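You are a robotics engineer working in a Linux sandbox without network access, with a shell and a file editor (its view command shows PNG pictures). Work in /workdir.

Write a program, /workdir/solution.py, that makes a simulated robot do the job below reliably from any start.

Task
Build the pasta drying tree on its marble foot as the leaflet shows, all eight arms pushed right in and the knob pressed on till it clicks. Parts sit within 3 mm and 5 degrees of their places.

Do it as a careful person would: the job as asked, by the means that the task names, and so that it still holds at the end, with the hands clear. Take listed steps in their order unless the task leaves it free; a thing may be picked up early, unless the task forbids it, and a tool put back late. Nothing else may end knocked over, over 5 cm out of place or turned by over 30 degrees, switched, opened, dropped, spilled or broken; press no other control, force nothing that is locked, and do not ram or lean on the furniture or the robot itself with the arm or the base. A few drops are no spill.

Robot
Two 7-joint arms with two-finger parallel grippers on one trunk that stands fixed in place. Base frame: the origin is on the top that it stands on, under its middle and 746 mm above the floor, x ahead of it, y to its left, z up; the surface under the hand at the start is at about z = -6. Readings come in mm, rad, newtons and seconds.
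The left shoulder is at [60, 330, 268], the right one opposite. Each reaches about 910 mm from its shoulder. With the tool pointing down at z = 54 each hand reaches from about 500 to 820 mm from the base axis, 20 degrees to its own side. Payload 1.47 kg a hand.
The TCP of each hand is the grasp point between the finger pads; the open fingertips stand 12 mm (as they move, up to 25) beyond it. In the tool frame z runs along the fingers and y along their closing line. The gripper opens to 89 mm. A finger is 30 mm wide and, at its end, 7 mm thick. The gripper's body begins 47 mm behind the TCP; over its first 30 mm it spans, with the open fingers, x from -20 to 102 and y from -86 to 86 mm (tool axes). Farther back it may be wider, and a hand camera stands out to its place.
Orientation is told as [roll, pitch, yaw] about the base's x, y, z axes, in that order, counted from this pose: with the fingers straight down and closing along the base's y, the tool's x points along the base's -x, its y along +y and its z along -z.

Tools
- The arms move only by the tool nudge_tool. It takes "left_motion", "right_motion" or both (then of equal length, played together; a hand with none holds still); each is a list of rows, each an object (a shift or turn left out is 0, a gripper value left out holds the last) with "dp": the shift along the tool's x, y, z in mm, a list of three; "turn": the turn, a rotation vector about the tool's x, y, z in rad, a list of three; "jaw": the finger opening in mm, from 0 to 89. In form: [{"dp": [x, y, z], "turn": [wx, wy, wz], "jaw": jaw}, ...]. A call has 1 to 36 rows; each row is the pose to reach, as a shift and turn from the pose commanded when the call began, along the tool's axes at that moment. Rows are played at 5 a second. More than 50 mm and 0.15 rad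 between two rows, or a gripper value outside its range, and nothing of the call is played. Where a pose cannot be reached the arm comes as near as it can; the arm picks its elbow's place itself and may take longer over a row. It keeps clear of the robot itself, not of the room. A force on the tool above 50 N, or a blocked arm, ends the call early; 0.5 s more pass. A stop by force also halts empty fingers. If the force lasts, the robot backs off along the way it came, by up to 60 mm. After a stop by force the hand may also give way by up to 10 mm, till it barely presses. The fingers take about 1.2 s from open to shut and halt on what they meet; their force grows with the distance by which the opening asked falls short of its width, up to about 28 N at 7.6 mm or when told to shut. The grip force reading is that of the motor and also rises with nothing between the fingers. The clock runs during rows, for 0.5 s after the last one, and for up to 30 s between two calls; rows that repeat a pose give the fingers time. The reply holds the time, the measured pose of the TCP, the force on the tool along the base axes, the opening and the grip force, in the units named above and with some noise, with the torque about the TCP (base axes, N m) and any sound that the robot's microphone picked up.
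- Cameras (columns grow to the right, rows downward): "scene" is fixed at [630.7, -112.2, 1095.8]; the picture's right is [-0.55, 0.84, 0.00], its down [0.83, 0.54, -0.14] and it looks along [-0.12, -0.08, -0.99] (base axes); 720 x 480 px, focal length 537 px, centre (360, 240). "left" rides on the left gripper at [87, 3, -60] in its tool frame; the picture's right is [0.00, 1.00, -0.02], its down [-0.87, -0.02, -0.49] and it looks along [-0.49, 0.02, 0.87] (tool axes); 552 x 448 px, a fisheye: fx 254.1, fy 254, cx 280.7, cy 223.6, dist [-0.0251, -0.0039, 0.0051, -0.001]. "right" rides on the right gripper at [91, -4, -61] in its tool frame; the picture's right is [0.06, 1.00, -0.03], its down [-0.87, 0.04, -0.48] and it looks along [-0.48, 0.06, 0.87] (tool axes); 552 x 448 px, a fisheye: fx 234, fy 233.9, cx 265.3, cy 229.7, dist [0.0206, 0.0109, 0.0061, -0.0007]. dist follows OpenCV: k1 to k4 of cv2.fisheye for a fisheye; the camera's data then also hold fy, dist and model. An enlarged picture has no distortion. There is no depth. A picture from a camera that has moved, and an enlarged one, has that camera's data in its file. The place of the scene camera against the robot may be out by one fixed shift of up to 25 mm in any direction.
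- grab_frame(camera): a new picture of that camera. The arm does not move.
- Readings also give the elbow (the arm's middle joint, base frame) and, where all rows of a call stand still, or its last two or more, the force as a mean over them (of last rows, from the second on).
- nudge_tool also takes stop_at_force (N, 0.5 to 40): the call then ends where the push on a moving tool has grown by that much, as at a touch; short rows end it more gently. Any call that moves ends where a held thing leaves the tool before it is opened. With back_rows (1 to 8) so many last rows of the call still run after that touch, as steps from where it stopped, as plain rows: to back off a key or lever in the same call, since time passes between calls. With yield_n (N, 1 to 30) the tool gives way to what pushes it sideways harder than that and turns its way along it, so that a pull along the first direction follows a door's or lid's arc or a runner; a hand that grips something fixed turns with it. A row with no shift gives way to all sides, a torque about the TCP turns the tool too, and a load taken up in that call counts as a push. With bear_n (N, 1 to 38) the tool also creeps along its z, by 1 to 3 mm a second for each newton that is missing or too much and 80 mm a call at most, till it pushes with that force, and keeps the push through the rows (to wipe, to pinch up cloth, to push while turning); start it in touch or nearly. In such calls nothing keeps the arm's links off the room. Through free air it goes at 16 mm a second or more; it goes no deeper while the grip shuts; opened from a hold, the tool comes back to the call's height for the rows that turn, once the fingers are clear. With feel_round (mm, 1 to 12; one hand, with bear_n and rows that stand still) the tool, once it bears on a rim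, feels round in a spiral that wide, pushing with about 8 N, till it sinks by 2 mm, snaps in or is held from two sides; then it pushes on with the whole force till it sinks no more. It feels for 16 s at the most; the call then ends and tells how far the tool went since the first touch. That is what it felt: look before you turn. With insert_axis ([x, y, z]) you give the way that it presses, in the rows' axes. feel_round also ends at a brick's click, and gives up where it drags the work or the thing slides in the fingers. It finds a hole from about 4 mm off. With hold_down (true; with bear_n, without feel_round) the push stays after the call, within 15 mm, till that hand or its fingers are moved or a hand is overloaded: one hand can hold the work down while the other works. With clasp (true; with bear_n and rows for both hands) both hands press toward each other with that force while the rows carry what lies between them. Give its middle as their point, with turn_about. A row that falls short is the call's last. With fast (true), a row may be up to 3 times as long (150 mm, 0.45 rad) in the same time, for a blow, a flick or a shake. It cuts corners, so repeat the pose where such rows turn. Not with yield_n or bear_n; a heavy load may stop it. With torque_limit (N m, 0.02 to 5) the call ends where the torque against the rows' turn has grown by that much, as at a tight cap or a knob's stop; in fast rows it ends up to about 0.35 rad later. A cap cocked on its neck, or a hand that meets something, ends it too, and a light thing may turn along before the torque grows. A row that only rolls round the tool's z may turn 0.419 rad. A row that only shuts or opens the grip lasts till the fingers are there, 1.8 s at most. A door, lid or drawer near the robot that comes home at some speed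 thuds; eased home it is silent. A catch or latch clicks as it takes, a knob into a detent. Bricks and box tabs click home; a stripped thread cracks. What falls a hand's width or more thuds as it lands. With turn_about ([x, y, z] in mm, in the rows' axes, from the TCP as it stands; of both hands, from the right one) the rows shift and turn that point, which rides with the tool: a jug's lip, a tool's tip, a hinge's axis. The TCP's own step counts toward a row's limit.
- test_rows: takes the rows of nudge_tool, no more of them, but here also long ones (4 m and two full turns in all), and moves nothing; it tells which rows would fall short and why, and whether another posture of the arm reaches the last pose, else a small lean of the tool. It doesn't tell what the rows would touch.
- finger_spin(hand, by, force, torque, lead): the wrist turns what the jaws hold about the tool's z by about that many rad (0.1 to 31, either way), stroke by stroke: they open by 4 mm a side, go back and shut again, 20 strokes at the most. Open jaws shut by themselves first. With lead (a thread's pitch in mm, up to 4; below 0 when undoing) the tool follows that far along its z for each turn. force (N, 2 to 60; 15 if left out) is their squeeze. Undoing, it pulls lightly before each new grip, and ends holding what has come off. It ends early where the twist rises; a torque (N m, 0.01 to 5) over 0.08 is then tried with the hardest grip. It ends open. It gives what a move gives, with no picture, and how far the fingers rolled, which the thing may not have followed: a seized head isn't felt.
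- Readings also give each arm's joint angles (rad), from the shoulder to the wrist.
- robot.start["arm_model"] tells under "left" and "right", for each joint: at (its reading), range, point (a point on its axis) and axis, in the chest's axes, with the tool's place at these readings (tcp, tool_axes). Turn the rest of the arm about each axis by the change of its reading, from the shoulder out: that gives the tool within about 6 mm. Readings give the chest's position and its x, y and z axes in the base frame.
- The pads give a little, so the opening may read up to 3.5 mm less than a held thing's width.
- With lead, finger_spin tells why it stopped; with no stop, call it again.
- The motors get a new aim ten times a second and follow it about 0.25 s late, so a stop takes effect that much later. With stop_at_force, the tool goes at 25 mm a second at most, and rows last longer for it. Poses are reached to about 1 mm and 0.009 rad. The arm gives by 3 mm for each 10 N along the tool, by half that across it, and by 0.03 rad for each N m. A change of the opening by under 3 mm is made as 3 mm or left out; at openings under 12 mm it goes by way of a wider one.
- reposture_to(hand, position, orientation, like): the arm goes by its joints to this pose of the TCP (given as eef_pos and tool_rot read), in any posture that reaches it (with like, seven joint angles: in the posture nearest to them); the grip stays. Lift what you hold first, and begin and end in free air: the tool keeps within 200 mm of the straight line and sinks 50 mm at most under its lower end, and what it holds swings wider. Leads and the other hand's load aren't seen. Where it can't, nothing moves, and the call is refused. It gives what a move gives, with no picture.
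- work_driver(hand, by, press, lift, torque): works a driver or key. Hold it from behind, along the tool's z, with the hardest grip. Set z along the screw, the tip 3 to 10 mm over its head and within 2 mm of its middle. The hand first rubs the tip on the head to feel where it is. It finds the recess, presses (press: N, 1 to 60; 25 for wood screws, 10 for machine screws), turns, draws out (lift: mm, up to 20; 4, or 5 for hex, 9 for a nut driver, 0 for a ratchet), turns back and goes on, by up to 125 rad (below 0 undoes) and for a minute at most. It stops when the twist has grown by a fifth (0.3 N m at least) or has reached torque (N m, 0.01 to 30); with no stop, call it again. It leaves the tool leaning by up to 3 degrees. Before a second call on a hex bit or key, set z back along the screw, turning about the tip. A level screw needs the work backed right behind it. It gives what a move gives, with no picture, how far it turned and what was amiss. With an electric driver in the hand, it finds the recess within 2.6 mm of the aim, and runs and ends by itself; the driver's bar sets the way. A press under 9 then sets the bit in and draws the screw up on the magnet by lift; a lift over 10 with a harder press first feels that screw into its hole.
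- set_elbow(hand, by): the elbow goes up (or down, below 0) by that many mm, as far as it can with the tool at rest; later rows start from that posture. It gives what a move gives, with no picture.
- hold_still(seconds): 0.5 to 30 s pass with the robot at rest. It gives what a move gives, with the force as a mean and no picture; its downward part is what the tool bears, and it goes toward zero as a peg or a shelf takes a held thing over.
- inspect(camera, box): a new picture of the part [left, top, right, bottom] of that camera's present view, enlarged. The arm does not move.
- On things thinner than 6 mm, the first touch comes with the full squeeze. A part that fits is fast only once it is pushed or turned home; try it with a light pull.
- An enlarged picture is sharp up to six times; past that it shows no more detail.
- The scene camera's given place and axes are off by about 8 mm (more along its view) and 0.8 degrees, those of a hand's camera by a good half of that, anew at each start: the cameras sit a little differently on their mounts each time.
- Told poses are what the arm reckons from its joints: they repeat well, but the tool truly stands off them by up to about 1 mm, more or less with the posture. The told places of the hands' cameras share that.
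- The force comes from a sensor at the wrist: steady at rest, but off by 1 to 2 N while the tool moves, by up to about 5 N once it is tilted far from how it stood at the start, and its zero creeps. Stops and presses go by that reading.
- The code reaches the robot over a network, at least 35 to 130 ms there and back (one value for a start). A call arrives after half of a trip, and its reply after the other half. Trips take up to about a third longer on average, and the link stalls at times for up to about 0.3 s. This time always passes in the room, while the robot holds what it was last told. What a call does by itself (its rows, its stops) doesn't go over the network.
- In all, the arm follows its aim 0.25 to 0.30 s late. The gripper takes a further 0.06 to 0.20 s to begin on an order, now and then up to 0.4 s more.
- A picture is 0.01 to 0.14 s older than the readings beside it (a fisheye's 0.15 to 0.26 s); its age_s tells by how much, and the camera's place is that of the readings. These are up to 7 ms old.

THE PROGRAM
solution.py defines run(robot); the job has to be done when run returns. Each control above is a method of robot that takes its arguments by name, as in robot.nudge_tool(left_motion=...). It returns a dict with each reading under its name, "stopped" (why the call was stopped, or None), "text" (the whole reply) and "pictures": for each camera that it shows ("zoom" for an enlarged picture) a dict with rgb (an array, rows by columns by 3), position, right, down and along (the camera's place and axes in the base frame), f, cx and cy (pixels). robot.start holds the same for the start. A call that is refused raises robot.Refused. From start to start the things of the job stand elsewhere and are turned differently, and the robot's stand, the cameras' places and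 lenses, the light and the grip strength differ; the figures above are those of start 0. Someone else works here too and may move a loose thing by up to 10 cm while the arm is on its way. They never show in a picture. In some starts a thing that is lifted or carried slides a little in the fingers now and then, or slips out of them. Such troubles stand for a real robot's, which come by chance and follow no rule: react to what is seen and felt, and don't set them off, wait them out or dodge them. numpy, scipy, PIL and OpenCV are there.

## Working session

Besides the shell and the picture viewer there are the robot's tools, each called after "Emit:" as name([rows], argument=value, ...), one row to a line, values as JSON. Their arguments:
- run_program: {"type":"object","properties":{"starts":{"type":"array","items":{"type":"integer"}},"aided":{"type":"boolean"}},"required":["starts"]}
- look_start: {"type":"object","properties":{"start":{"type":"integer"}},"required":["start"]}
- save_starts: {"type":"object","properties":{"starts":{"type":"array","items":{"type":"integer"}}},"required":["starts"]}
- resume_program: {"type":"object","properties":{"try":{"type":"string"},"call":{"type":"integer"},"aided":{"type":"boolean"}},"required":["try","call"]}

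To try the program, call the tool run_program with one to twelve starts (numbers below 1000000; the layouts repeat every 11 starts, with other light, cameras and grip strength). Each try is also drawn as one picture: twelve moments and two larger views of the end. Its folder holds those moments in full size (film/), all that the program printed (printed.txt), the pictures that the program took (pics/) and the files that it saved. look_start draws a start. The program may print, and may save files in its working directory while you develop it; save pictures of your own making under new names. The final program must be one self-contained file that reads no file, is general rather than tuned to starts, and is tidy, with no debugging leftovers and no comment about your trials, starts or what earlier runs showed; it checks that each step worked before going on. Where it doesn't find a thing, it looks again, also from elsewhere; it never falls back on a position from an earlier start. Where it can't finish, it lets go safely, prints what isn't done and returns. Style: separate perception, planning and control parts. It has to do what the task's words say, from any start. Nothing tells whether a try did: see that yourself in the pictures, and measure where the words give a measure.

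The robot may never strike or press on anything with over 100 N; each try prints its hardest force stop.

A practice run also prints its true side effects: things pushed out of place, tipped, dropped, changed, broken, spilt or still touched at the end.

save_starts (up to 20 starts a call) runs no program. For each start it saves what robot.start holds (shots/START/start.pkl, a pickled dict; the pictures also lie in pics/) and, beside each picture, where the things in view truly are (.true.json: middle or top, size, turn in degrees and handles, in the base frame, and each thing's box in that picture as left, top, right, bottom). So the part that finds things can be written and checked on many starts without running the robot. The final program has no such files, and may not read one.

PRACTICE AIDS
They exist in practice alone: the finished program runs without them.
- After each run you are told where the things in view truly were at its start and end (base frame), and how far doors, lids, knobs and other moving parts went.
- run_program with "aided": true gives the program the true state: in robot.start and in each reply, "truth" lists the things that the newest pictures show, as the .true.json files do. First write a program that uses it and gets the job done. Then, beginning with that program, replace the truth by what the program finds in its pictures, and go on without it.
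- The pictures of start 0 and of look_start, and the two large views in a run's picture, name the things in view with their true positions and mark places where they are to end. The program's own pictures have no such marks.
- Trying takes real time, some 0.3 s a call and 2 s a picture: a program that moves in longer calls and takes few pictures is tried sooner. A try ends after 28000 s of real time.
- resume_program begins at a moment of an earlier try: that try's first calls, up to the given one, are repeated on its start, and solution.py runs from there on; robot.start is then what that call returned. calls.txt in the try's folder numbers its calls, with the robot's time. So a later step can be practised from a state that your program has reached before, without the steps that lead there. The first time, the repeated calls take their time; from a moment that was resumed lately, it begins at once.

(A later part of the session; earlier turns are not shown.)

```bash
cd /workdir && ls . src dev && wc -l src/* && cat build.sh && cat src/a_geometry.py
```

```text
.:
__pycache__
build.sh
dev
pics
runs
sheet.py
shots
solution.py
src
start0
tools_truth.py

dev:
e1.py
e2.py
e3.py
e4.py
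e5.py
e6.py
e7.py
eh.py
kin0.py
lib0.py
m1.py
m2.py
m3.py
m4.py
ov.py
ov2.py
shim.py
stub.py
study.py
study2.py
study3.py
study4.py

src:
a_geometry.py
b_perception.py
c_planning.py
d_control.py
e_job.py
  148 src/a_geometry.py
   59 src/b_perception.py
  555 src/c_planning.py
  108 src/d_control.py
  484 src/e_job.py
 1354 total
#!/bin/bash
# build.sh final | dev [STEPS] | stub [STEPS]
cd /workdir
cat src/a_geometry.py src/b_perception.py src/c_planning.py src/d_control.py src/e_job.py > solution.py
if [ "$1" != final ]; then echo "VERBOSE=True; STEPS=${2:-99}" >> solution.py; cat dev/shim.py >> solution.py; fi
if [ "$1" = stub ]; then cat dev/stub.py >> solution.py; fi
if [ "$1" = dev ]; then cat dev/spy.py >> solution.py; fi
python3 -m py_compile solution.py && wc -l solution.py
"""Builds the pasta drying tree: post, head, four arms along the post's faces, four between, knob.

Lengths are in mm, angles in rad, forces in N. Poses are 4 x 4 matrices in the base frame.
"""
import itertools
from contextlib import contextmanager
from dataclasses import dataclass

import cv2
import numpy as np
from scipy.ndimage import map_coordinates
from scipy.optimize import least_squares
from scipy.sparse.csgraph import dijkstra
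from scipy.spatial import ConvexHull
from scipy.spatial.transform import Rotation

# ======================================================================================
# The kit, at its nominal size. A part's z runs along its axis.
# ======================================================================================

DEG = np.pi / 180
FOOT_RADIUS, FOOT_HEIGHT, FOOT_HOLE = 85.0, 26.0, 18.6      # origin: middle of the top face
POST_LENGTH, POST_WIDTH = 180.0, 26.0                       # origin: middle
TENON_LENGTH, TENON_WIDTH = 20.0, 18.0
DISC_RADIUS, DISC_TOP = 40.0, 53.0                          # head; origin: middle of its underside
NECK_RADIUS, NECK_TOP = 15.0, 66.0
PEG_RADIUS, PEG_TOP = 5.0, 77.0
HOLE_HEIGHT, HOLE_DEPTH, HOLE_RADIUS, HOLE_RISE = 40.0, 20.0, 5.65, 8 * DEG
DOWEL_LENGTH, DOWEL_RADIUS = 160.0, 5.5                     # origin: middle; z away from the head
KNOB_RADIUS, KNOB_HEIGHT = 14.0, 29.0                       # origin: middle of its underside
REST_HEIGHT = 17.0                                          # a dowel's axis over the table, on a rest

# ======================================================================================
# Geometry
# ======================================================================================

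X, Y, UP = np.eye(3)


def unit(v):
    return v / np.linalg.norm(v, axis=-1, keepdims=True)


def heading(angle):
    return np.array([np.cos(angle), np.sin(angle), 0.0])


def bearing(v):
    return np.arctan2(v[..., 1], v[..., 0])


def wrap(angle, period=2 * np.pi):
    return (angle + period / 2) % period - period / 2


def pose(place=(0, 0, 0), turn=(0, 0, 0)):
    """The pose with this origin, turned by this rotation vector."""
    out = np.eye(4)
    out[:3, :3] = cv2.Rodrigues(np.array(turn, float))[0]
    out[:3, 3] = place
    return out


def pose_along(place, axis):
    """The pose with this origin and z axis, and its y level."""
    return pose(place, UP * bearing(axis)) @ pose(turn=Y * np.arccos(unit(axis)[2]))


def inverse(T):
    return np.linalg.inv(T)


def origin(T):
    return T[..., :3, 3]


def axis(T, k=2):
    return T[..., :3, k]


def turn_of(T):
    return Rotation.from_matrix(T[:3, :3]).as_rotvec()


def apply(T, points):
    return np.asarray(points, float) @ T[:3, :3].T + T[:3, 3]


def shifted(T, by):
    return pose(by) @ T


def turned(T, about, angle):
    """T, turned round the upright line through a point."""
    return pose(about, UP * angle) @ pose(-about) @ T


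def tool_pose(place, azimuth, lean=0.0, roll=0.0):
    """Fingers down, the camera toward azimuth; lean tips the wrist to the camera's side."""
    return (pose(place, UP * azimuth) @ pose(turn=X * (np.pi + roll))
            @ pose(turn=-Y * lean))


def backed(T, distance):
    """A tool pose drawn back along its fingers."""
    return T @ pose([0, 0, -distance])


class World:
    """What is known of the table and the parts."""

    def __init__(self):
        self.table = -6.0
        self.scale = 1.0
        self.foot = None
        self.loose = {"post": [], "head": [], "dowel": [], "knob": []}
        self.outline = []           # points of the table on which things have been seen to lie
        self.seen_dowels = []       # where dowels have lain, and so the rests stand
        self.rails = np.empty((0, 3))   # points of a rest's rails beside the dowel last looked at
        self.stand = None           # the pose in which the foot is to carry the tree
        self.post_stands = False
        self.head = None            # once it is on the post; its x lies along a face of the post
        self.filled = set()

    @contextmanager
    def supposing(self, **changes):
        kept = {name: getattr(self, name) for name in changes}
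        vars(self).update(changes)
        try:
            yield
        finally:
            vars(self).update(kept)

    def seat(self, hole, head=None):
        """The pose of a dowel that is home in this hole of the head."""
        head = self.head if head is None else head
        mouth = pose(np.array([DISC_RADIUS, 0, HOLE_HEIGHT]) * self.scale, Y * (np.pi / 2 - HOLE_RISE))
        out = (DOWEL_LENGTH / 2 - HOLE_DEPTH) * self.scale
        return head @ pose(turn=UP * hole * np.pi / 4) @ mouth @ pose(UP * out)

    def on_axis(self, part, height):
        """The point on a part's axis at this nominal height."""
        return apply(part, UP * height * self.scale)


class Setback(Exception):
    """A step did not work; it may be tried again."""
```

```bash
cd /workdir && cat src/b_perception.py && cat src/d_control.py && cat dev/shim.py dev/stub.py
```

```text
# ======================================================================================
# Perception
# ======================================================================================

SURE = 1.0                  # mark above which a thing seen from afar needs no second look


class View:
    """A picture, its lens and the pose of its camera."""

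    def __init__(self, picture, camera, tool=None):
        self.picture, self.camera, self.tool = picture, camera, tool
        self.focal = np.array([picture["f"], picture.get("fy", picture["f"])], float)
        self.centre = np.array([picture["cx"], picture["cy"]], float)
        self.size = np.array(picture["rgb"].shape[1::-1])

    def within(self, frame):
        """The same view with its camera's pose told in another frame."""
        return View(self.picture, inverse(frame) @ self.camera, inverse(frame) @ self.tool)

    def project(self, points):
        seen = (points - origin(self.camera)) @ self.camera[:3, :3]
        if self.picture.get("model") != "fisheye":
            return seen[..., :2] / np.maximum(seen[..., 2:], 1e-3) * self.focal + self.centre
        off = np.linalg.norm(seen[..., :2], axis=-1, keepdims=True) + 1e-9
        angle = np.arctan2(off, seen[..., 2:])
        bent = angle * np.polyval([*self.picture["dist"][::-1], 1], angle ** 2)
        return seen[..., :2] * bent / off * self.focal + self.centre


class Sight:
    def __init__(self, world, pictures, tools):
        self.world = world
        self.lenses = {hand: pictures[hand] for hand in tools}
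        self.mounts = {}
        for hand, tool in tools.items():
            axes = np.column_stack([pictures[hand][key] for key in ("right", "down", "along")])
            self.mounts[hand] = inverse(tool) @ pose(pictures[hand]["position"], Rotation.from_matrix(axes).as_rotvec())

    def view(self, hand, tool, picture):
        return View(picture, tool @ self.mounts[hand], tool)

    def box(self, hand, tool, points):
        """The part of a hand camera's picture that shows the points."""
        view = self.view(hand, tool, self.lenses[hand])
        pixels = view.project(points)
        low = np.clip(pixels.min(0), 0, view.size - 40)
        return [int(edge) for edge in (*low, *np.clip(pixels.max(0), low + 40, view.size))]

    def bounds(self, kind, part, margin, held=False):
        """Points round a part, or round its leading end if it is held."""
        radius, low, high = {"foot": (FOOT_RADIUS, 0, 0), "socket": (FOOT_HOLE, 0, 0),
                             "post": (POST_WIDTH / 2, -90, -35 if held else 90), "head": (DISC_RADIUS, 35, 55),
                             "dowel": (DOWEL_RADIUS, -80, -10 if held else 80),
                             "knob": (KNOB_RADIUS, 0, KNOB_HEIGHT)}[kind]
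        s, flat = self.world.scale, kind in ("foot", "socket", "head")
        return apply(part, [heading(k * np.pi / 4) * (radius * s + margin) + UP * (z * s + side * margin * (not flat))
                            for k in range(8) for side, z in ((-1, low), (1, high))])

# ======================================================================================
# Control
# ======================================================================================

FINGERS_DOWN = np.diag([-1.0, 1.0, -1.0])
HOP = np.array([0.8, 0.8, 0.8, 0.8, 1.2, 1.2, 2.2])     # most that each joint moves in one call


class Rig:
    """The robot's controls. Keeps the last readings and the pose that each hand was last told."""

    def __init__(self, robot):
        self.robot, self.reading = robot, robot.start
        self.offset = {hand: np.zeros(3) for hand in OTHER}     # from where a hand reads to where it is
        self.aim = {hand: self.pose(hand) for hand in OTHER}

    def call(self, control, **arguments):
        try:
            reply = getattr(self.robot, control)(**arguments)
        except self.robot.Refused as refusal:
            raise Setback(f"{control} was refused: {refusal}") from refusal
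        if "left_eef_pos" in reply:
            self.reading = reply
        return reply

    def pose(self, hand):
        out = pose(self.reading[f"{hand}_eef_pos"] + self.offset[hand])
        out[:3, :3] = Rotation.from_euler("xyz", self.reading[f"{hand}_tool_rot"]).as_matrix() @ FINGERS_DOWN
        return out

    def posture(self, hand):
        return np.array(self.reading[f"{hand}_joint angles"], float)

    def opening(self, hand):
        return self.reading[f"{hand}_opening"]

    def force(self, hand):
        return np.array(self.reading.get(f"{hand}_mean force", self.reading[f"{hand}_wrist_force"]), float)

    def moment(self, hand):
        return np.array(self.reading[f"{hand}_moment"], float)

    def heard(self, *sounds):
        return any(sound in self.reading["text"].partition("heard")[2] for sound in sounds)

    def row(self, hand, goal):
        change = inverse(self.aim[hand]) @ goal
        return {"dp": origin(change).tolist(), "turn": turn_of(change).tolist()}

    def move(self, hand, *goals, step=25.0, jaw=None, guard=None, free=True):
        """Takes a hand through the goals in straight lines, by step mm a row, and lets it settle.
        With guard it stops at that force. Tells whether it got there."""
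        rows, last = [], self.aim[hand]
        for goal in goals:
            change = inverse(last) @ goal
            shift, turn = origin(change), turn_of(change)
            count = int(max(np.linalg.norm(shift) / step, np.linalg.norm(turn) / min(0.13, step / 60))) + 1
            count = min(count, 34 // len(goals))
            rows += [self.row(hand, last @ pose(shift * k / count, turn * k / count)) for k in range(1, count + 1)]
            last = goal
        rows += [rows[-1]] * 2
        if jaw is not None:
            rows = [dict(row, jaw=float(jaw)) for row in rows]
        guarded = {"stop_at_force": guard} if guard else {}
        stopped = self.call("nudge_tool", **{f"{hand}_motion": rows}, **guarded)["stopped"]
        self.aim[hand] = last
        short = np.linalg.norm(origin(self.pose(hand)) - origin(last))
        if stopped or (free and short > 1.2):
            self.aim[hand] = self.pose(hand)
        return not stopped and not (free and short > 4)

    def reach(self, hand, *goals, **manner):
        """A move that has to get there."""
        if not self.move(hand, *goals, **manner):
            raise Setback(f"the {hand} hand was held up ({self.reading['stopped']})")

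    def move_both(self, shifts, count=3):
        rows = {f"{hand}_motion": [self.row(hand, shifted(self.aim[hand], shift * min(1, k / count)))
                                   for k in range(1, count + 3)] for hand, shift in shifts.items()}
        stopped = self.call("nudge_tool", **rows)["stopped"]
        for hand, shift in shifts.items():
            self.aim[hand] = self.pose(hand) if stopped else shifted(self.aim[hand], shift)
        return not stopped

    def grip(self, hand, jaw):
        self.call("nudge_tool", **{f"{hand}_motion": [{"jaw": float(jaw)}] * 3})
        return self.opening(hand)

    def travel(self, hand, arm, postures):
        """Takes an arm through the postures along straight lines in joint space."""
        for goal in postures:
            start = self.posture(hand)
            hops = int(np.abs((goal - start) / HOP).max()) + 1
            for posture in np.linspace(start, goal, hops + 1)[1:]:
                tool = arm.tool(posture[None])[0]
                angles = Rotation.from_matrix(tool[:3, :3] @ FINGERS_DOWN).as_euler("xyz")
                stopped = self.call("reposture_to", hand=hand, position=origin(tool).tolist(),
                                    orientation=angles.tolist(), like=posture.tolist())["stopped"]
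                self.aim[hand] = self.pose(hand) if stopped else shifted(tool, self.offset[hand])
                if stopped:
                    raise Setback(f"the {hand} arm was stopped ({stopped})")

    def picture(self, hand, box=None):
        if box is None:
            return self.call("grab_frame", camera=hand)["pictures"][hand]
        return self.call("inspect", camera=hand, box=box)["pictures"]["zoom"]


# ---------------- dev shim
import pickle as _pk, time as _tm, traceback as _tb, sys as _sys
np.set_printoptions(precision=1,suppress=True,linewidth=220)
D=type('D',(),dict(n=0,truth=[],log=[],t0=_tm.time(),job=None))
_call=Rig.call
def call(self,control,**a):
    D.n+=1
    r=_call(self,control,**a)
    if r.get('pictures'):
        for k,p in r['pictures'].items(): p['n']=D.n; p['name']=k; p['truth']=r.get('truth')
        if r.get('truth'): D.truth=r['truth']
    elif VERBOSE:
        f=_sys._getframe(1)
        while f.f_code.co_name in('move','reach','travel','go','grip','move_both','begin'): f=f.f_back
        for h in [h for h in OTHER if h+'_motion' in a or a.get('hand')==h]:
            ex=[x[:150] for x in r['text'].split('\n') if not x.startswith(('left_','right_','chest','time','head pan')) and 'joints allow' not in x]
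            print('   .',D.n,f.f_code.co_name,control[:3],h[0],r['time'],np.array(r[h+'_eef_pos']),'F',self.force(h),'M',r[h+'_moment'],'o',r[h+'_opening'],('dq %.2f'%np.abs(self.posture(h)-a['like']).max()) if 'like' in a else '',ex or '')
    return r
Rig.call=call
NAMES={'foot':'marble foot','socket':'marble foot','post':'square post','head':'round head','dowel':'dowel arm','knob':'green knob'}
def true_pose(kind,t,w,guess=None):
    c=np.array(t['centre'],float); y=t['yaw']*DEG; s=w.scale
    def near(y,per): return y if guess is None else bearing(axis(guess,0))+wrap(y-bearing(axis(guess,0)),per)
    if kind in('foot','socket'): return pose([c[0],c[1],(c[2]+13*s+t['foot_top_z'][1])/2],UP*near(y,np.pi/2))
    if kind=='head': return pose(c-UP*38.5*s,UP*near(y,np.pi/4))
    if kind=='knob': return pose(c-UP*14.5*s,UP*near(0,1e-6))
    if kind=='post' and (t['tilt']<30 or t['tilt']>150): return pose(c,UP*near(y,np.pi/2))
    d=heading(y+(np.pi/2 if kind=='post' else 0))
    if guess is not None and d@axis(guess)<0: d=-d
    return pose_along(c,d)
def vmeta(v): return dict(n=v.picture['n'],name=v.picture['name'],camera=v.camera,tool=v.tool,truth=v.picture['truth'])
def wmeta(w): return _pk.loads(_pk.dumps(vars(w)))
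def run(robot):
    job=D.job=Job(robot)
    try:
        for step in job.steps()[:STEPS]:
            print('##',step.__name__,'call',D.n,'t',job.rig.reading['time'],'real',int(_tm.time()-D.t0))
            job.attempt(step)
    except Exception: print(_tb.format_exc()[-1500:])
    _pk.dump(D.log,open('log.pkl','wb'))
    print('\n'*40+'## end call',D.n,'t',job.rig.reading['time'],'real',int(_tm.time()-D.t0),'filled',len(job.world.filled))
def scan(self,view,hidden,seen):
    D.log.append(dict(f='scan',view=vmeta(view),hidden=hidden,world=wmeta(self.world),kinds=list(seen)))
    for kind in seen:
        for t in D.truth:
            if t['name']==NAMES[kind] and t['centre'][2]<60:
                p=true_pose(kind,t,self.world)
                if all(np.linalg.norm(origin(p)-origin(q))>8 for _,q in seen[kind]): seen[kind].append((2,p))
def calibrate(self,views):
    w=self.world; D.log.append(dict(f='calibrate',views={h:[vmeta(v) for v in vs] for h,vs in views.items()},world=wmeta(w),mounts=dict(self.mounts)))
    t=[t for t in D.truth if t['name']=='marble foot'][0]; w.scale=t['size'][0]/170; w.foot=true_pose('foot',t,w); w.table=w.foot[2,3]-26*w.scale
    return {}
def fit(self,kind,guess,views,how):
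    w=self.world; D.log.append(dict(f='fit',kind=kind,guess=guess.copy(),views=[vmeta(v) for v in views],how=how,world=wmeta(w),tools={h:D.job.rig.pose(h) for h in OTHER},jaws={h:D.job.rig.opening(h) for h in OTHER}))
    if how=='held' or not views[-1].picture['truth']: return guess
    c=[true_pose(kind,t,w,guess) for t in D.truth if t['name']==NAMES[kind]]
    if not c: return guess if how!='lying' else None
    p=min(c,key=lambda p:np.linalg.norm(origin(p)-origin(guess)))
    print('  fit',kind,how,origin(p)-origin(guess),[(t['centre'],t['yaw'],t['tilt']) for t in D.truth if t['name']==NAMES[kind] and kind!='dowel'])
    return p if np.linalg.norm(origin(p)-origin(guess))<22 else None
Sight.scan=scan; Sight.calibrate=calibrate; Sight.fit=fit; Sight.rails=lambda self,d,v: np.empty((0,3))
```

```bash
cd /workdir && sed -n 1,420p src/c_planning.py
```

```text
# ======================================================================================
# Planning
# ======================================================================================

# Balls that cover an arm which points straight up: link, x and y from its base axis, z, radius.
ARM_BALLS = np.array([
    (0, 0, 0, 30, 60), (0, 0, 0, 100, 52), (1, 0, 0, 160, 52), (1, 0, 0, 215, 52),
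    (1, 0, 0, 268, 54), (2, 0, 85, 268, 54), (2, 0, 85, 335, 42), (2, 0, 50, 385, 46),
    (2, 0, 10, 425, 48), (2, 0, 0, 470, 48), (3, 15, 0, 515, 48), (3, 52, 0, 561, 50),
    (4, 52, -72, 561, 48), (4, 20, -68, 610, 42), (4, -10, -38, 660, 44), (4, -25, -5, 705, 44),
    (5, -25, 0, 750, 44), (5, -25, 30, 795, 42), (5, -25, 68, 845, 32), (5, -25, 58, 903, 44),
    (6, -25, 0, 903, 48), (6, -65, 0, 908, 42), (6, -101, 0, 908, 44), (6, -101, 0, 950, 42),
    (7, -101, 0, 995, 42)], float)
COLUMN_BALLS, UPPER_ARM_BALLS, WRIST_BALL = 5, 10, 19
# The robot's camera mast, as rods: one end, the other end, radius.
MAST = np.array([(-4, 0, 112, -46, 0, 256, 24), (-46, 0, 256, -89, 0, 447, 26), (-89, 0, 447, -90, 0, 700, 28),
                 (-80, 0, 740, -80, 0, 800, 70), (0, 0, 0, 0, 0, 55, 53), (-100, 12, 106, 63, 12, 106, 18),
                 (-100, -12, 106, 63, -12, 106, 18)], float)
FINGERTIP = 24.5            # beyond the TCP, with the fingers nearly shut
CLUTTER = 28.0              # height of the things that lie about on the table
HEADROOM = 290.0            # above this, things that stand beside the work are out of the way
MARGIN, AMPLE = 10.0, 40.0  # least clearance, and one beyond which more is of no use
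EASY = 118.0                # a mark that is good enough where both hands work side by side
SWINGS = (0.0, 0.6, -0.6, 1.2, -1.2)
OTHER = {"left": "right", "right": "left"}
OPENING = {"post": 55.0, "head": 50.0, "dowel": 21.0, "knob": 50.0}     # of the jaws, to take a part
# Grips on a dowel, by whether it lies raised and whether the usual ones won't do: how far out from
# its middle, lean (below 0: the camera is on the side of its tip) and roll in degrees, cost.
DOWEL_GRIPS = {
    (True, False): [(18, 20, 0, 0), (30, 20, 0, 4), (18, 27, 0, 5), (6, 27, 0, 8)],
    (True, True): [(30, 13, 0, 8), (-6, 32, 0, 14), (18, 18, 10, 12), (18, 18, -10, 12), (66, 10, 0, 18),
                   (14, 20, 18, 20), (14, 20, -18, 20), (10, 21, 26, 28), (10, 21, -26, 28), (30, -35, 0, 20)],
    (False, False): [(45, 6, 0, 0)],
    (False, True): [(55, 0, 0, 8), (30, 13, 0, 10), (68, -16, 0, 16)]}


class ArmModel:
    """Kinematics and shape of one arm. Postures come in rows of seven joint angles."""

    def __init__(self, start, hand, camera):
        model = start["arm_model"][hand]
        chest = np.eye(4)
        chest[:3, :3], chest[:3, 3] = np.array(start["chest axes"]).T, start["chest position"]
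        self.at = np.array(model["at"], float)
        self.low, self.high = np.array(model["range"], float).T
        self.points = apply(chest, model["point"])
        self.axes = unit(np.array(model["axis"], float)) @ chest[:3, :3].T
        self.twists = np.zeros((7, 4, 4))
        for twist, point, direction in zip(self.twists, self.points, self.axes):
            twist[:3, :3] = np.cross(np.eye(3), direction)
            twist[:3, 3] = np.cross(point, direction)
        self.tool_at = chest @ pose(model["tcp"], Rotation.from_matrix(np.array(model["tool_axes"]).T).as_rotvec())
        self.base = self.points[0] * [1, 1, 0]
        self.sense = np.sign(self.axes[0, 2])
        self.camera = camera
        upright = self.links(np.zeros((1, 7)))[0]
        self.tool_upright = upright[7] @ self.tool_at
        self.ball_links = ARM_BALLS[:, 0].astype(int)
        self.ball_places = np.array([np.r_[apply(inverse(upright[link]), ball[1:4] + self.base), 1]
                                     for link, ball in zip(self.ball_links, ARM_BALLS)])

    def links(self, Q):
        change = (Q - self.at)[:, :, None, None]
        steps = np.eye(4) + np.sin(change) * self.twists + (1 - np.cos(change)) * (self.twists @ self.twists)
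        frames = [np.broadcast_to(np.eye(4), (len(Q), 4, 4))]
        for k in range(7):
            frames.append(frames[-1] @ steps[:, k])
        return np.stack(frames, 1)

    def tool(self, Q):
        return self.links(Q)[:, 7] @ self.tool_at

    def follow(self, goals, Q, keep_swing=False, rounds=14):
        """The postures in which the arm ends if it goes to the goals by the least joint motion,
        and whether it gets there."""
        Q = np.array(Q, float)
        for _ in range(rounds):
            links = self.links(Q)
            tool = links[:, 7] @ self.tool_at
            twist = np.cross(tool[:, :3, :3], goals[:, :3, :3], axis=1).sum(2) / 2
            error = np.hstack([(origin(goals) - origin(tool)) / 300, twist])
            if np.abs(error).max() < 1e-4:
                break
            axes = np.einsum("nkij,kj->nki", links[:, :7, :3, :3], self.axes)
            points = np.einsum("nkij,kj->nki", links[:, :7, :3, :3], self.points) + origin(links[:, :7])
            rates = np.concatenate([np.cross(axes, origin(tool)[:, None] - points) / 300, axes], 2)
            if keep_swing:
                rates[:, 2] = 0
            gram = rates.transpose(0, 2, 1) @ rates + 1e-3 * np.eye(6)
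            step = (rates @ np.linalg.solve(gram, error[..., None]))[..., 0]
            Q += step / np.maximum(1, np.abs(step).max(1, keepdims=True) / 0.4)
        facing = np.einsum("nij,nij->n", tool[:, :3, :3], goals[:, :3, :3]) > 2.9
        return Q, facing & (np.abs(error).max(1) < 2e-3)

    def solve(self, goals, swing):
        """Elbow-up postures for the goals, with the upper arm rolled by swing."""
        wrist = origin(goals) - 247 * axis(goals) - self.points[1]
        out = np.maximum(np.hypot(wrist[:, 0], wrist[:, 1]) - 76, 40)
        span = np.clip(np.hypot(out, wrist[:, 2]), 150, 635)
        upper, lower = 298.0, 351.0
        Q = np.zeros((len(goals), 7))
        Q[:, 1] = (np.arctan2(out, wrist[:, 2]) - 0.18
                   - np.arccos((upper ** 2 + span ** 2 - lower ** 2) / (2 * upper * span)))
        Q[:, 3] = 0.40 + np.arccos((span ** 2 - upper ** 2 - lower ** 2) / (2 * upper * lower))
        Q[:, 0], Q[:, 2] = self.sense * (bearing(wrist) - 0.8 * swing), self.sense * swing
        rest = (np.linalg.inv(self.links(Q)[:, 7] @ self.tool_at @ inverse(self.tool_upright))
                @ goals @ inverse(self.tool_upright))
        Q[:, 4] = self.sense * np.arctan2(rest[:, 1, 2], rest[:, 0, 2])
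        Q[:, 5] = np.arccos(np.clip(rest[:, 2, 2], -1, 1))
        Q[:, 6] = self.sense * np.arctan2(rest[:, 2, 1], -rest[:, 2, 0])
        Q, reached = self.follow(goals, Q, keep_swing=True)
        Q[:, ::2] = wrap(Q[:, ::2])
        return Q, reached

    def freedom(self, Q):
        """How far the joints are from their stops, a stretched elbow and a straight wrist."""
        stops = np.minimum(Q - self.low, self.high - Q).min(1)
        return np.minimum(stops, np.minimum(Q[:, 3] - 0.6, np.abs(Q[:, 5]) - 0.1))

    def balls(self, Q, jaw, load=(), fingers=True):
        """Centres (for each posture) and radii of balls that cover the arm, the hand and its load."""
        body = origin(self.camera) - 22 * axis(self.camera)
        hand = [(-37, 0, -92, 20), (-37, 0, -110, 20), (*body, 26), (62, 0, -112, 22)]
        for side in (-1, 1):
            hand += [(0, 22 * side, -74, 33), (0, 17 * side, -105, 36), (0, 13 * side, -135, 38),
                     (0, side * (39 + 0.37 * jaw), -42 - 0.28 * jaw, 16), (0, side * (jaw / 2 + 6), -25, 17)]
        if fingers:
            hand += [(0, side * (jaw / 2 + 4), z, 16) for side in (-1, 1) for z in (-5, 12)]
        hand = np.array(hand + list(load), float)
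        links = self.links(Q)
        on_arm = np.einsum("nkij,kj->nki", links[:, self.ball_links, :3], self.ball_places)
        tool = links[:, 7] @ self.tool_at
        on_hand = np.einsum("nij,kj->nki", tool[:, :3, :3], hand[:, :3]) + origin(tool)[:, None]
        return np.concatenate([on_arm, on_hand], 1), np.r_[ARM_BALLS[:, 4], hand[:, 3]]


def rod_gaps(centres, radii, rods):
    """For each posture, the least gap between its balls and the rods."""
    start, along = rods[:, :3], rods[:, 3:6] - rods[:, :3]
    points = centres.reshape(-1, 3)
    length = (along ** 2).sum(1) + 1e-9
    onto = points @ along.T - (start * along).sum(1)
    share = np.clip(onto / length, 0, 1)
    square = (points ** 2).sum(1)[:, None] - 2 * points @ start.T + (start ** 2).sum(1)
    gaps = np.sqrt(np.maximum(square - share * (2 * onto - share * length), 0)) - rods[:, 6]
    return (gaps.min(1).reshape(centres.shape[:2]) - radii).min(1)


def load_balls(kind, held, scale):
    """Balls in the tool's frame that cover a part with the pose `held` in that frame."""
    shape = {"post": [(z, 20) for z in range(-75, 76, 25)], "dowel": [(z, 10) for z in range(-72, 73, 16)],
             "head": [(15, 22), (40, 42)], "knob": [(14, 19)]}[kind]
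    return [(*apply(held, UP * z * scale), radius * scale) for z, radius in shape]


@dataclass
class Choice:
    """A way to do something: the hand, its tool poses in turn, the posture for each, and a mark."""
    mark: float
    hand: str = None
    poses: np.ndarray = None
    postures: np.ndarray = None
    option: object = None


def best(choices):
    return max(choices, key=lambda choice: choice.mark, default=Choice(-np.inf))


def ranked(choices):
    return sorted((choice for choice in choices if choice.mark > 0), key=lambda choice: -choice.mark)


class Planner:
    """Chooses postures and paths that keep clear of the robot, the tree and the room."""

    def __init__(self, world, arms):
        self.world, self.arms = world, arms
        self.random = np.random.default_rng(0)
        self.rest = {}
        for hand, arm in arms.items():
            place = arm.base + [300, 0.15 * arm.base[1], 345]
            self.rest[hand] = arm.solve(tool_pose(place, 0)[None], 0.0)[0][0]

    def obstacles(self, without=None):
        world, s = self.world, self.world.scale
        rods = list(MAST)
        if without != "head":
            rods += [(*world.on_axis(head, 30), *world.on_axis(head, 42), 42 * s) for head in world.loose["head"]]
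        if world.post_stands and without != "tree":
            rods.append((*origin(world.foot), *world.on_axis(world.foot, 150), 19 * s))
        if world.head is not None and without != "tree":
            rods.append((*world.on_axis(world.head, 36), *world.on_axis(world.head, 42), 42 * s))
            for hole in world.filled:
                dowel = world.seat(hole)
                rods.append((*world.on_axis(dowel, -60), *world.on_axis(dowel, 78), 8 * s))
        return np.array(rods)

    def arm_rods(self, hand, posture, jaw=40.0, load=()):
        centres, radii = self.arms[hand].balls(posture[None], jaw, load)
        return np.column_stack([centres[0], centres[0], radii])

    def room_gaps(self, centres, radii):
        """Only the space over and just around the parts counts as free. It widens with height."""
        bases = [arm.base[:2] + 50 * heading(a)[:2] for arm in self.arms.values() for a in np.arange(6)]
        parked = [origin(arm.tool(self.rest[hand][None]))[0, :2] for hand, arm in self.arms.items()]
        height = centres[..., 2] - self.world.table

        def beyond(points):
            faces = ConvexHull(points).equations
            return (centres[..., :2] @ faces[:, :2].T + faces[:, 2]).max(-1) + radii

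        low = np.minimum(80 + 0.45 * height, 185) - beyond(bases + self.world.outline)
        high = np.minimum(185 - beyond(bases + parked + self.world.outline), height - radii - HEADROOM + MARGIN)
        return np.maximum(low, high).min(1)

    def clearance(self, hand, Q, rods, jaw, load=(), fingers=True):
        centres, radii = self.arms[hand].balls(Q, jaw, load, fingers)
        own = np.linalg.norm(centres[:, WRIST_BALL:, None] - centres[:, None, :UPPER_ARM_BALLS], axis=-1)
        own = (own - radii[WRIST_BALL:, None] - radii[:UPPER_ARM_BALLS]).min((1, 2))
        centres, radii = centres[:, COLUMN_BALLS:], radii[COLUMN_BALLS:]
        table = (centres[..., 2] - radii).min(1) - self.world.table - CLUTTER
        return np.min([own, rod_gaps(centres, radii, rods), MARGIN + 15 * table,
                       MARGIN + 2 * (self.room_gaps(centres, radii) - MARGIN)], 0)

    def rate(self, hand, options, jaw, rods=None, without=None, swings=SWINGS, fingers=False):
        """Marks for options, each (tool poses in turn, cost, tag). A mark below 0 rules one out."""
        arm = self.arms[hand]
        if rods is None:
            rods = self.arm_rods(OTHER[hand], self.rest[OTHER[hand]])
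        rods = np.vstack([self.obstacles(without), rods])
        poses = np.repeat(np.array([option[0] for option in options]), len(swings), 0)
        swing = np.tile(swings, len(options))
        postures = np.zeros(poses.shape[:2] + (7,))
        room = np.full(len(poses), AMPLE)
        alive = np.arange(len(poses))
        for k in range(poses.shape[1]):
            Q, reached = (arm.follow(poses[alive, k], postures[alive, k - 1]) if k
                          else arm.solve(poses[:, 0], swing))
            postures[alive, k] = Q
            gap = np.minimum(self.clearance(hand, Q, rods, jaw, fingers=fingers), 130 * arm.freedom(Q))
            room[alive] = np.where(reached, np.minimum(room[alive], gap), -np.inf)
            alive = alive[room[alive] >= MARGIN]
            if not len(alive):
                break
        cost = np.repeat([option[1] for option in options], len(swings)) + 6 * np.abs(swing)
        marks = np.where(room >= MARGIN, 100 + room - cost - np.abs(postures[:, 0, 6]), -np.inf)
        picks = marks.reshape(len(options), -1).argmax(1) + len(swings) * np.arange(len(options))
        return [Choice(marks[n], hand, poses[n], postures[n], option[2]) for n, option in zip(picks, options)]

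    def path(self, hand, start, goal, rods, jaw, load=()):
        """Postures that lead from start to goal, along straight lines in joint space."""
        arm = self.arms[hand]
        rods = np.vstack([self.obstacles(), rods])
        nodes = np.array([start, goal])
        gaps = self.clearance(hand, nodes, rods, jaw, load)
        weights = np.array([1, 1, 0.8, 0.8, 0.5, 0.5, 0.2])

        def passable(a, b, margin):
            count = int(np.abs((nodes[a] - nodes[b]) * weights).sum() / 0.035) + 3
            least = min(margin, gaps[a] - 3, gaps[b] - 3)
            return self.clearance(hand, np.linspace(nodes[a], nodes[b], count), rods, jaw, load).min() >= least

        if passable(0, 1, 2 * MARGIN):
            return [goal]
        for margin, spread in ((2 * MARGIN, 60), (MARGIN, 100), (MARGIN, 160)):
            between = np.clip(self.random.uniform(-0.4, 1.4, (160, 1)), 0, 1)
            seeds = start + between * (goal - start)
            seeds[::3, 6] = self.random.uniform(*sorted([start[6], goal[6]]), len(seeds[::3]))
            tools = arm.tool(seeds)
            tools[:, :2, 3] += self.random.normal(0, spread, (160, 2)) * self.random.uniform(0, 1, (160, 1))
            tools[:, 2, 3] += (400 - tools[:, 2, 3]) * self.random.uniform(0, 1, 160)
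            vias = np.vstack([arm.follow(tools, seeds, rounds=5)[0], self.rest[hand]])
            via_gaps = self.clearance(hand, vias, rods, jaw, load)
            good = (via_gaps > margin + 3) & (arm.freedom(vias) > 0.05)
            nodes, gaps = np.vstack([nodes[:2], vias[good]]), np.r_[gaps[:2], via_gaps[good]]
            lengths = np.linalg.norm((nodes[:, None] - nodes) * weights, axis=-1) + 0.15
            checked = set()
            for _ in range(500):
                before = dijkstra(lengths, indices=0, return_predecessors=True)[1]
                if before[1] < 0:
                    break
                route = [1]
                while route[0]:
                    route.insert(0, before[route[0]])
                for a, b in zip(route, route[1:]):
                    if (a, b) not in checked and not passable(a, b, margin):
                        lengths[a, b] = lengths[b, a] = np.inf
                        break
                    checked.add((a, b))
                else:
                    return list(nodes[route[1:]])
        raise Setback(f"the {hand} arm has no free way")


class Tactics:
    """The ways to do each step of the job, and the best of them."""

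    def __init__(self, world, planner):
        self.world, self.planner = world, planner

    def vantages(self, hand, target, distance, leans=(-30,), rolls=(0,)):
        """Ways to aim a hand's camera at a point, the best first."""
        camera = self.planner.arms[hand].camera
        options = []
        for azimuth, lean, roll in itertools.product(range(0, 360, 30), leans, rolls):
            tool = tool_pose(target, azimuth * DEG, lean * DEG, roll * DEG)
            options.append(([tool @ pose(-apply(camera, UP * distance))], 0, None))
        return ranked(self.planner.rate(hand, options, 70, swings=SWINGS[:3], fingers=True))

    def calibration_tour(self, hand):
        """Looks at the foot with the hand turned in as different ways as the arm easily allows."""
        for distance in (210, 250, 300):
            choices = self.vantages(hand, origin(self.world.foot), distance, (-45, -25, 5), (-22, 0, 22))
            choices = [choice for choice in choices if choice.mark > choices[0].mark - 15
                       and np.abs(choice.postures[0] - choices[0].postures[0]).max() < 1.7]
            if len(choices) >= 12:
                break
        tour = choices[:1]
        while 0 < len(tour) < min(5, len(choices)):
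            tour.append(max(choices, key=lambda choice: min(
                np.linalg.norm(turn_of(inverse(choice.poses[0]) @ other.poses[0]) * [1, 1, 0.6]) for other in tour)))
        return sorted(tour, key=lambda choice: choice.postures[0, 6])

    def step_aside(self, hand, posture, jaw):
        """A free step across a hand's view, in the tool's frame, for a second look; None if there is none."""
        planner, arm = self.planner, self.planner.arms[hand]
        steps = np.array([pose([0, side, -back]) for side in (55, -55, 35, -35) for back in (0, 25)])
        Q, reached = arm.follow(arm.tool(posture[None]) @ steps, np.tile(posture, (len(steps), 1)))
        rods = np.vstack([planner.obstacles(), planner.arm_rods(OTHER[hand], planner.rest[OTHER[hand]])])
        room = np.minimum(planner.clearance(hand, Q, rods, jaw), 130 * arm.freedom(Q))
        room = np.where(reached, np.minimum(room, 2 * MARGIN), 0)
        return steps[room.argmax()] if room.max() > MARGIN else None

    def site(self):
        """The place nearest to the foot at which the tree's arms clear the robot all round."""
        world, s = self.world, self.world.scale
        here = origin(world.foot)
        shifts = np.array([r * heading(a) for r in range(0, 200, 6) for a in np.arange(36) * 10 * DEG])
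        places = (here + shifts)[:, :2]
        crown = (DISC_RADIUS + DOWEL_LENGTH - HOLE_DEPTH) * s
        lack = np.maximum(0, crown + 55 - np.linalg.norm(places - MAST[0, 3:5] * 0.75, axis=1))
        for arm in self.planner.arms.values():
            reach = np.linalg.norm(places - arm.base[:2], axis=1)
            lack += np.maximum(0, crown + 100 - reach) + np.maximum(0, reach - 640)
        things = [(world.on_axis(part, z)[:2], radius) for kind, radius, heights in
                  (("head", 45, [0]), ("knob", 20, [0]), ("dowel", 35, [-65, 0, 65]))
                  for part in world.loose[kind] for z in heights]
        for place, radius in things:
            least = min(FOOT_RADIUS * s + radius + 8, np.linalg.norm(here[:2] - place))
            for share in (0.5, 1.0):
                lack += 5 * np.maximum(0, least - np.linalg.norm((here + share * shifts)[:, :2] - place, axis=1))
        return shifted(world.foot, shifts[np.argmin(3 * lack + np.linalg.norm(shifts, axis=1))])

    def stand(self):
        """The foot's pose at the site, turned so that the first dowel has a hole within easy reach."""
        world, site = self.world, self.site()
        grasp, _, taken = self.grasps("dowel", pose_along(UP * (world.table + REST_HEIGHT), X))[0]
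        with world.supposing(head=site @ pose(UP * (POST_LENGTH - 2 * TENON_LENGTH) * world.scale)):
            marks = np.array([[self.fitting(hand, hole, inverse(grasp) @ taken)[0].mark
                               for hole in (np.arange(24) + 0.5) / 3] for hand in OTHER])
        marks = np.clip(np.minimum(marks, np.roll(marks, 1, 1)).max(0), 0, EASY).reshape(4, 6).max(0)
        steps = max(range(-3, 3), key=lambda k: marks[k] - 2 * abs(k))
        return site @ pose(turn=UP * steps * 15 * DEG)

    def grasps(self, kind, part, unusual=False):
        """Tool poses that hold a loose part, each with a cost and the part's pose as it is taken."""
        world = self.world

        def at(point, azimuth, lean, lowest, roll=0.0):
            tool = tool_pose(point, azimuth, lean, roll)
            below = FINGERTIP * abs(tool[2, 2]) + 15 * abs(tool[2, 0]) + (OPENING[kind] / 2 + 7) * abs(tool[2, 1])
            return backed(tool, (lowest + below - point[2]) / abs(tool[2, 2]))

        if kind == "head":
            lowest = world.on_axis(part, DISC_TOP)[2] + 1.5
            return [(at(world.on_axis(part, 60), azimuth * DEG, lean * DEG, lowest), 2 * abs(lean), part)
                    for azimuth in range(0, 360, 30) for lean in ((10, -10, 18, -18) if unusual else (0,))]
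        if kind == "knob":
            return [(at(world.on_axis(part, 12), azimuth * DEG, lean * DEG, part[2, 3] + 4), 0.4 * abs(lean), part)
                    for azimuth in range(0, 360, 30) for lean in ((20, -20, 35, -35, -50) if unusual else (0,))]
        found = []
        for end in (1, -1):
            taken = pose_along(origin(part), end * axis(part))
            azimuth = bearing(axis(taken))
            if kind == "post":
                found += [(at(world.on_axis(taken, 12), azimuth + np.pi, -lean * DEG, origin(part)[2] - 10),
                           abs(lean - 45), taken) for lean in ((55, 35) if unusual else (45,))]
                continue
            raised = origin(part)[2] - world.table > 9
            for along, lean, roll, cost in DOWEL_GRIPS[raised, unusual]:
                point = world.on_axis(taken, along)
                wanted = point[2] - 9.5 - 0.25 * abs(roll)
                lowest = max(wanted, world.table + 1)
                flip = -1 if lean < 0 else 1
                grasp = at(point, bearing(flip * axis(taken)), lean * DEG - flip * np.arcsin(axis(taken)[2]),
                           lowest, roll * DEG)
                rails = np.abs(apply(inverse(tool_pose(point, azimuth)), world.rails))
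                cost += 2 * (lowest - wanted) * raised + 30 * np.any(rails[:, :2].max(1) < 20)
                found.append((grasp, cost, taken @ pose(turn=UP * flip * roll * DEG)))
        return found

    @staticmethod
    def approach(kind, grasp):
        """Tool poses to look at a part, to stand over it and to grip it."""
        over = shifted(grasp, UP * 24) if kind == "dowel" else backed(shifted(grasp, UP * 10), 28)
        return [backed(over, 60), over, grasp]

    def takings(self, kind, part, hands):
        """Ways to take a part, the best first. The option of each is the part's pose in the hand."""
        choices = []
        for unusual in (False, True):
            options = [(self.approach(kind, grasp), cost, inverse(grasp) @ taken)
                       for grasp, cost, taken in self.grasps(kind, part, unusual)]
            choices += [choice for hand in hands
                        for choice in self.planner.rate(hand, options, OPENING[kind], without=kind)]
            if best(choices).mark > 122:
                break
        return ranked(choices)
```

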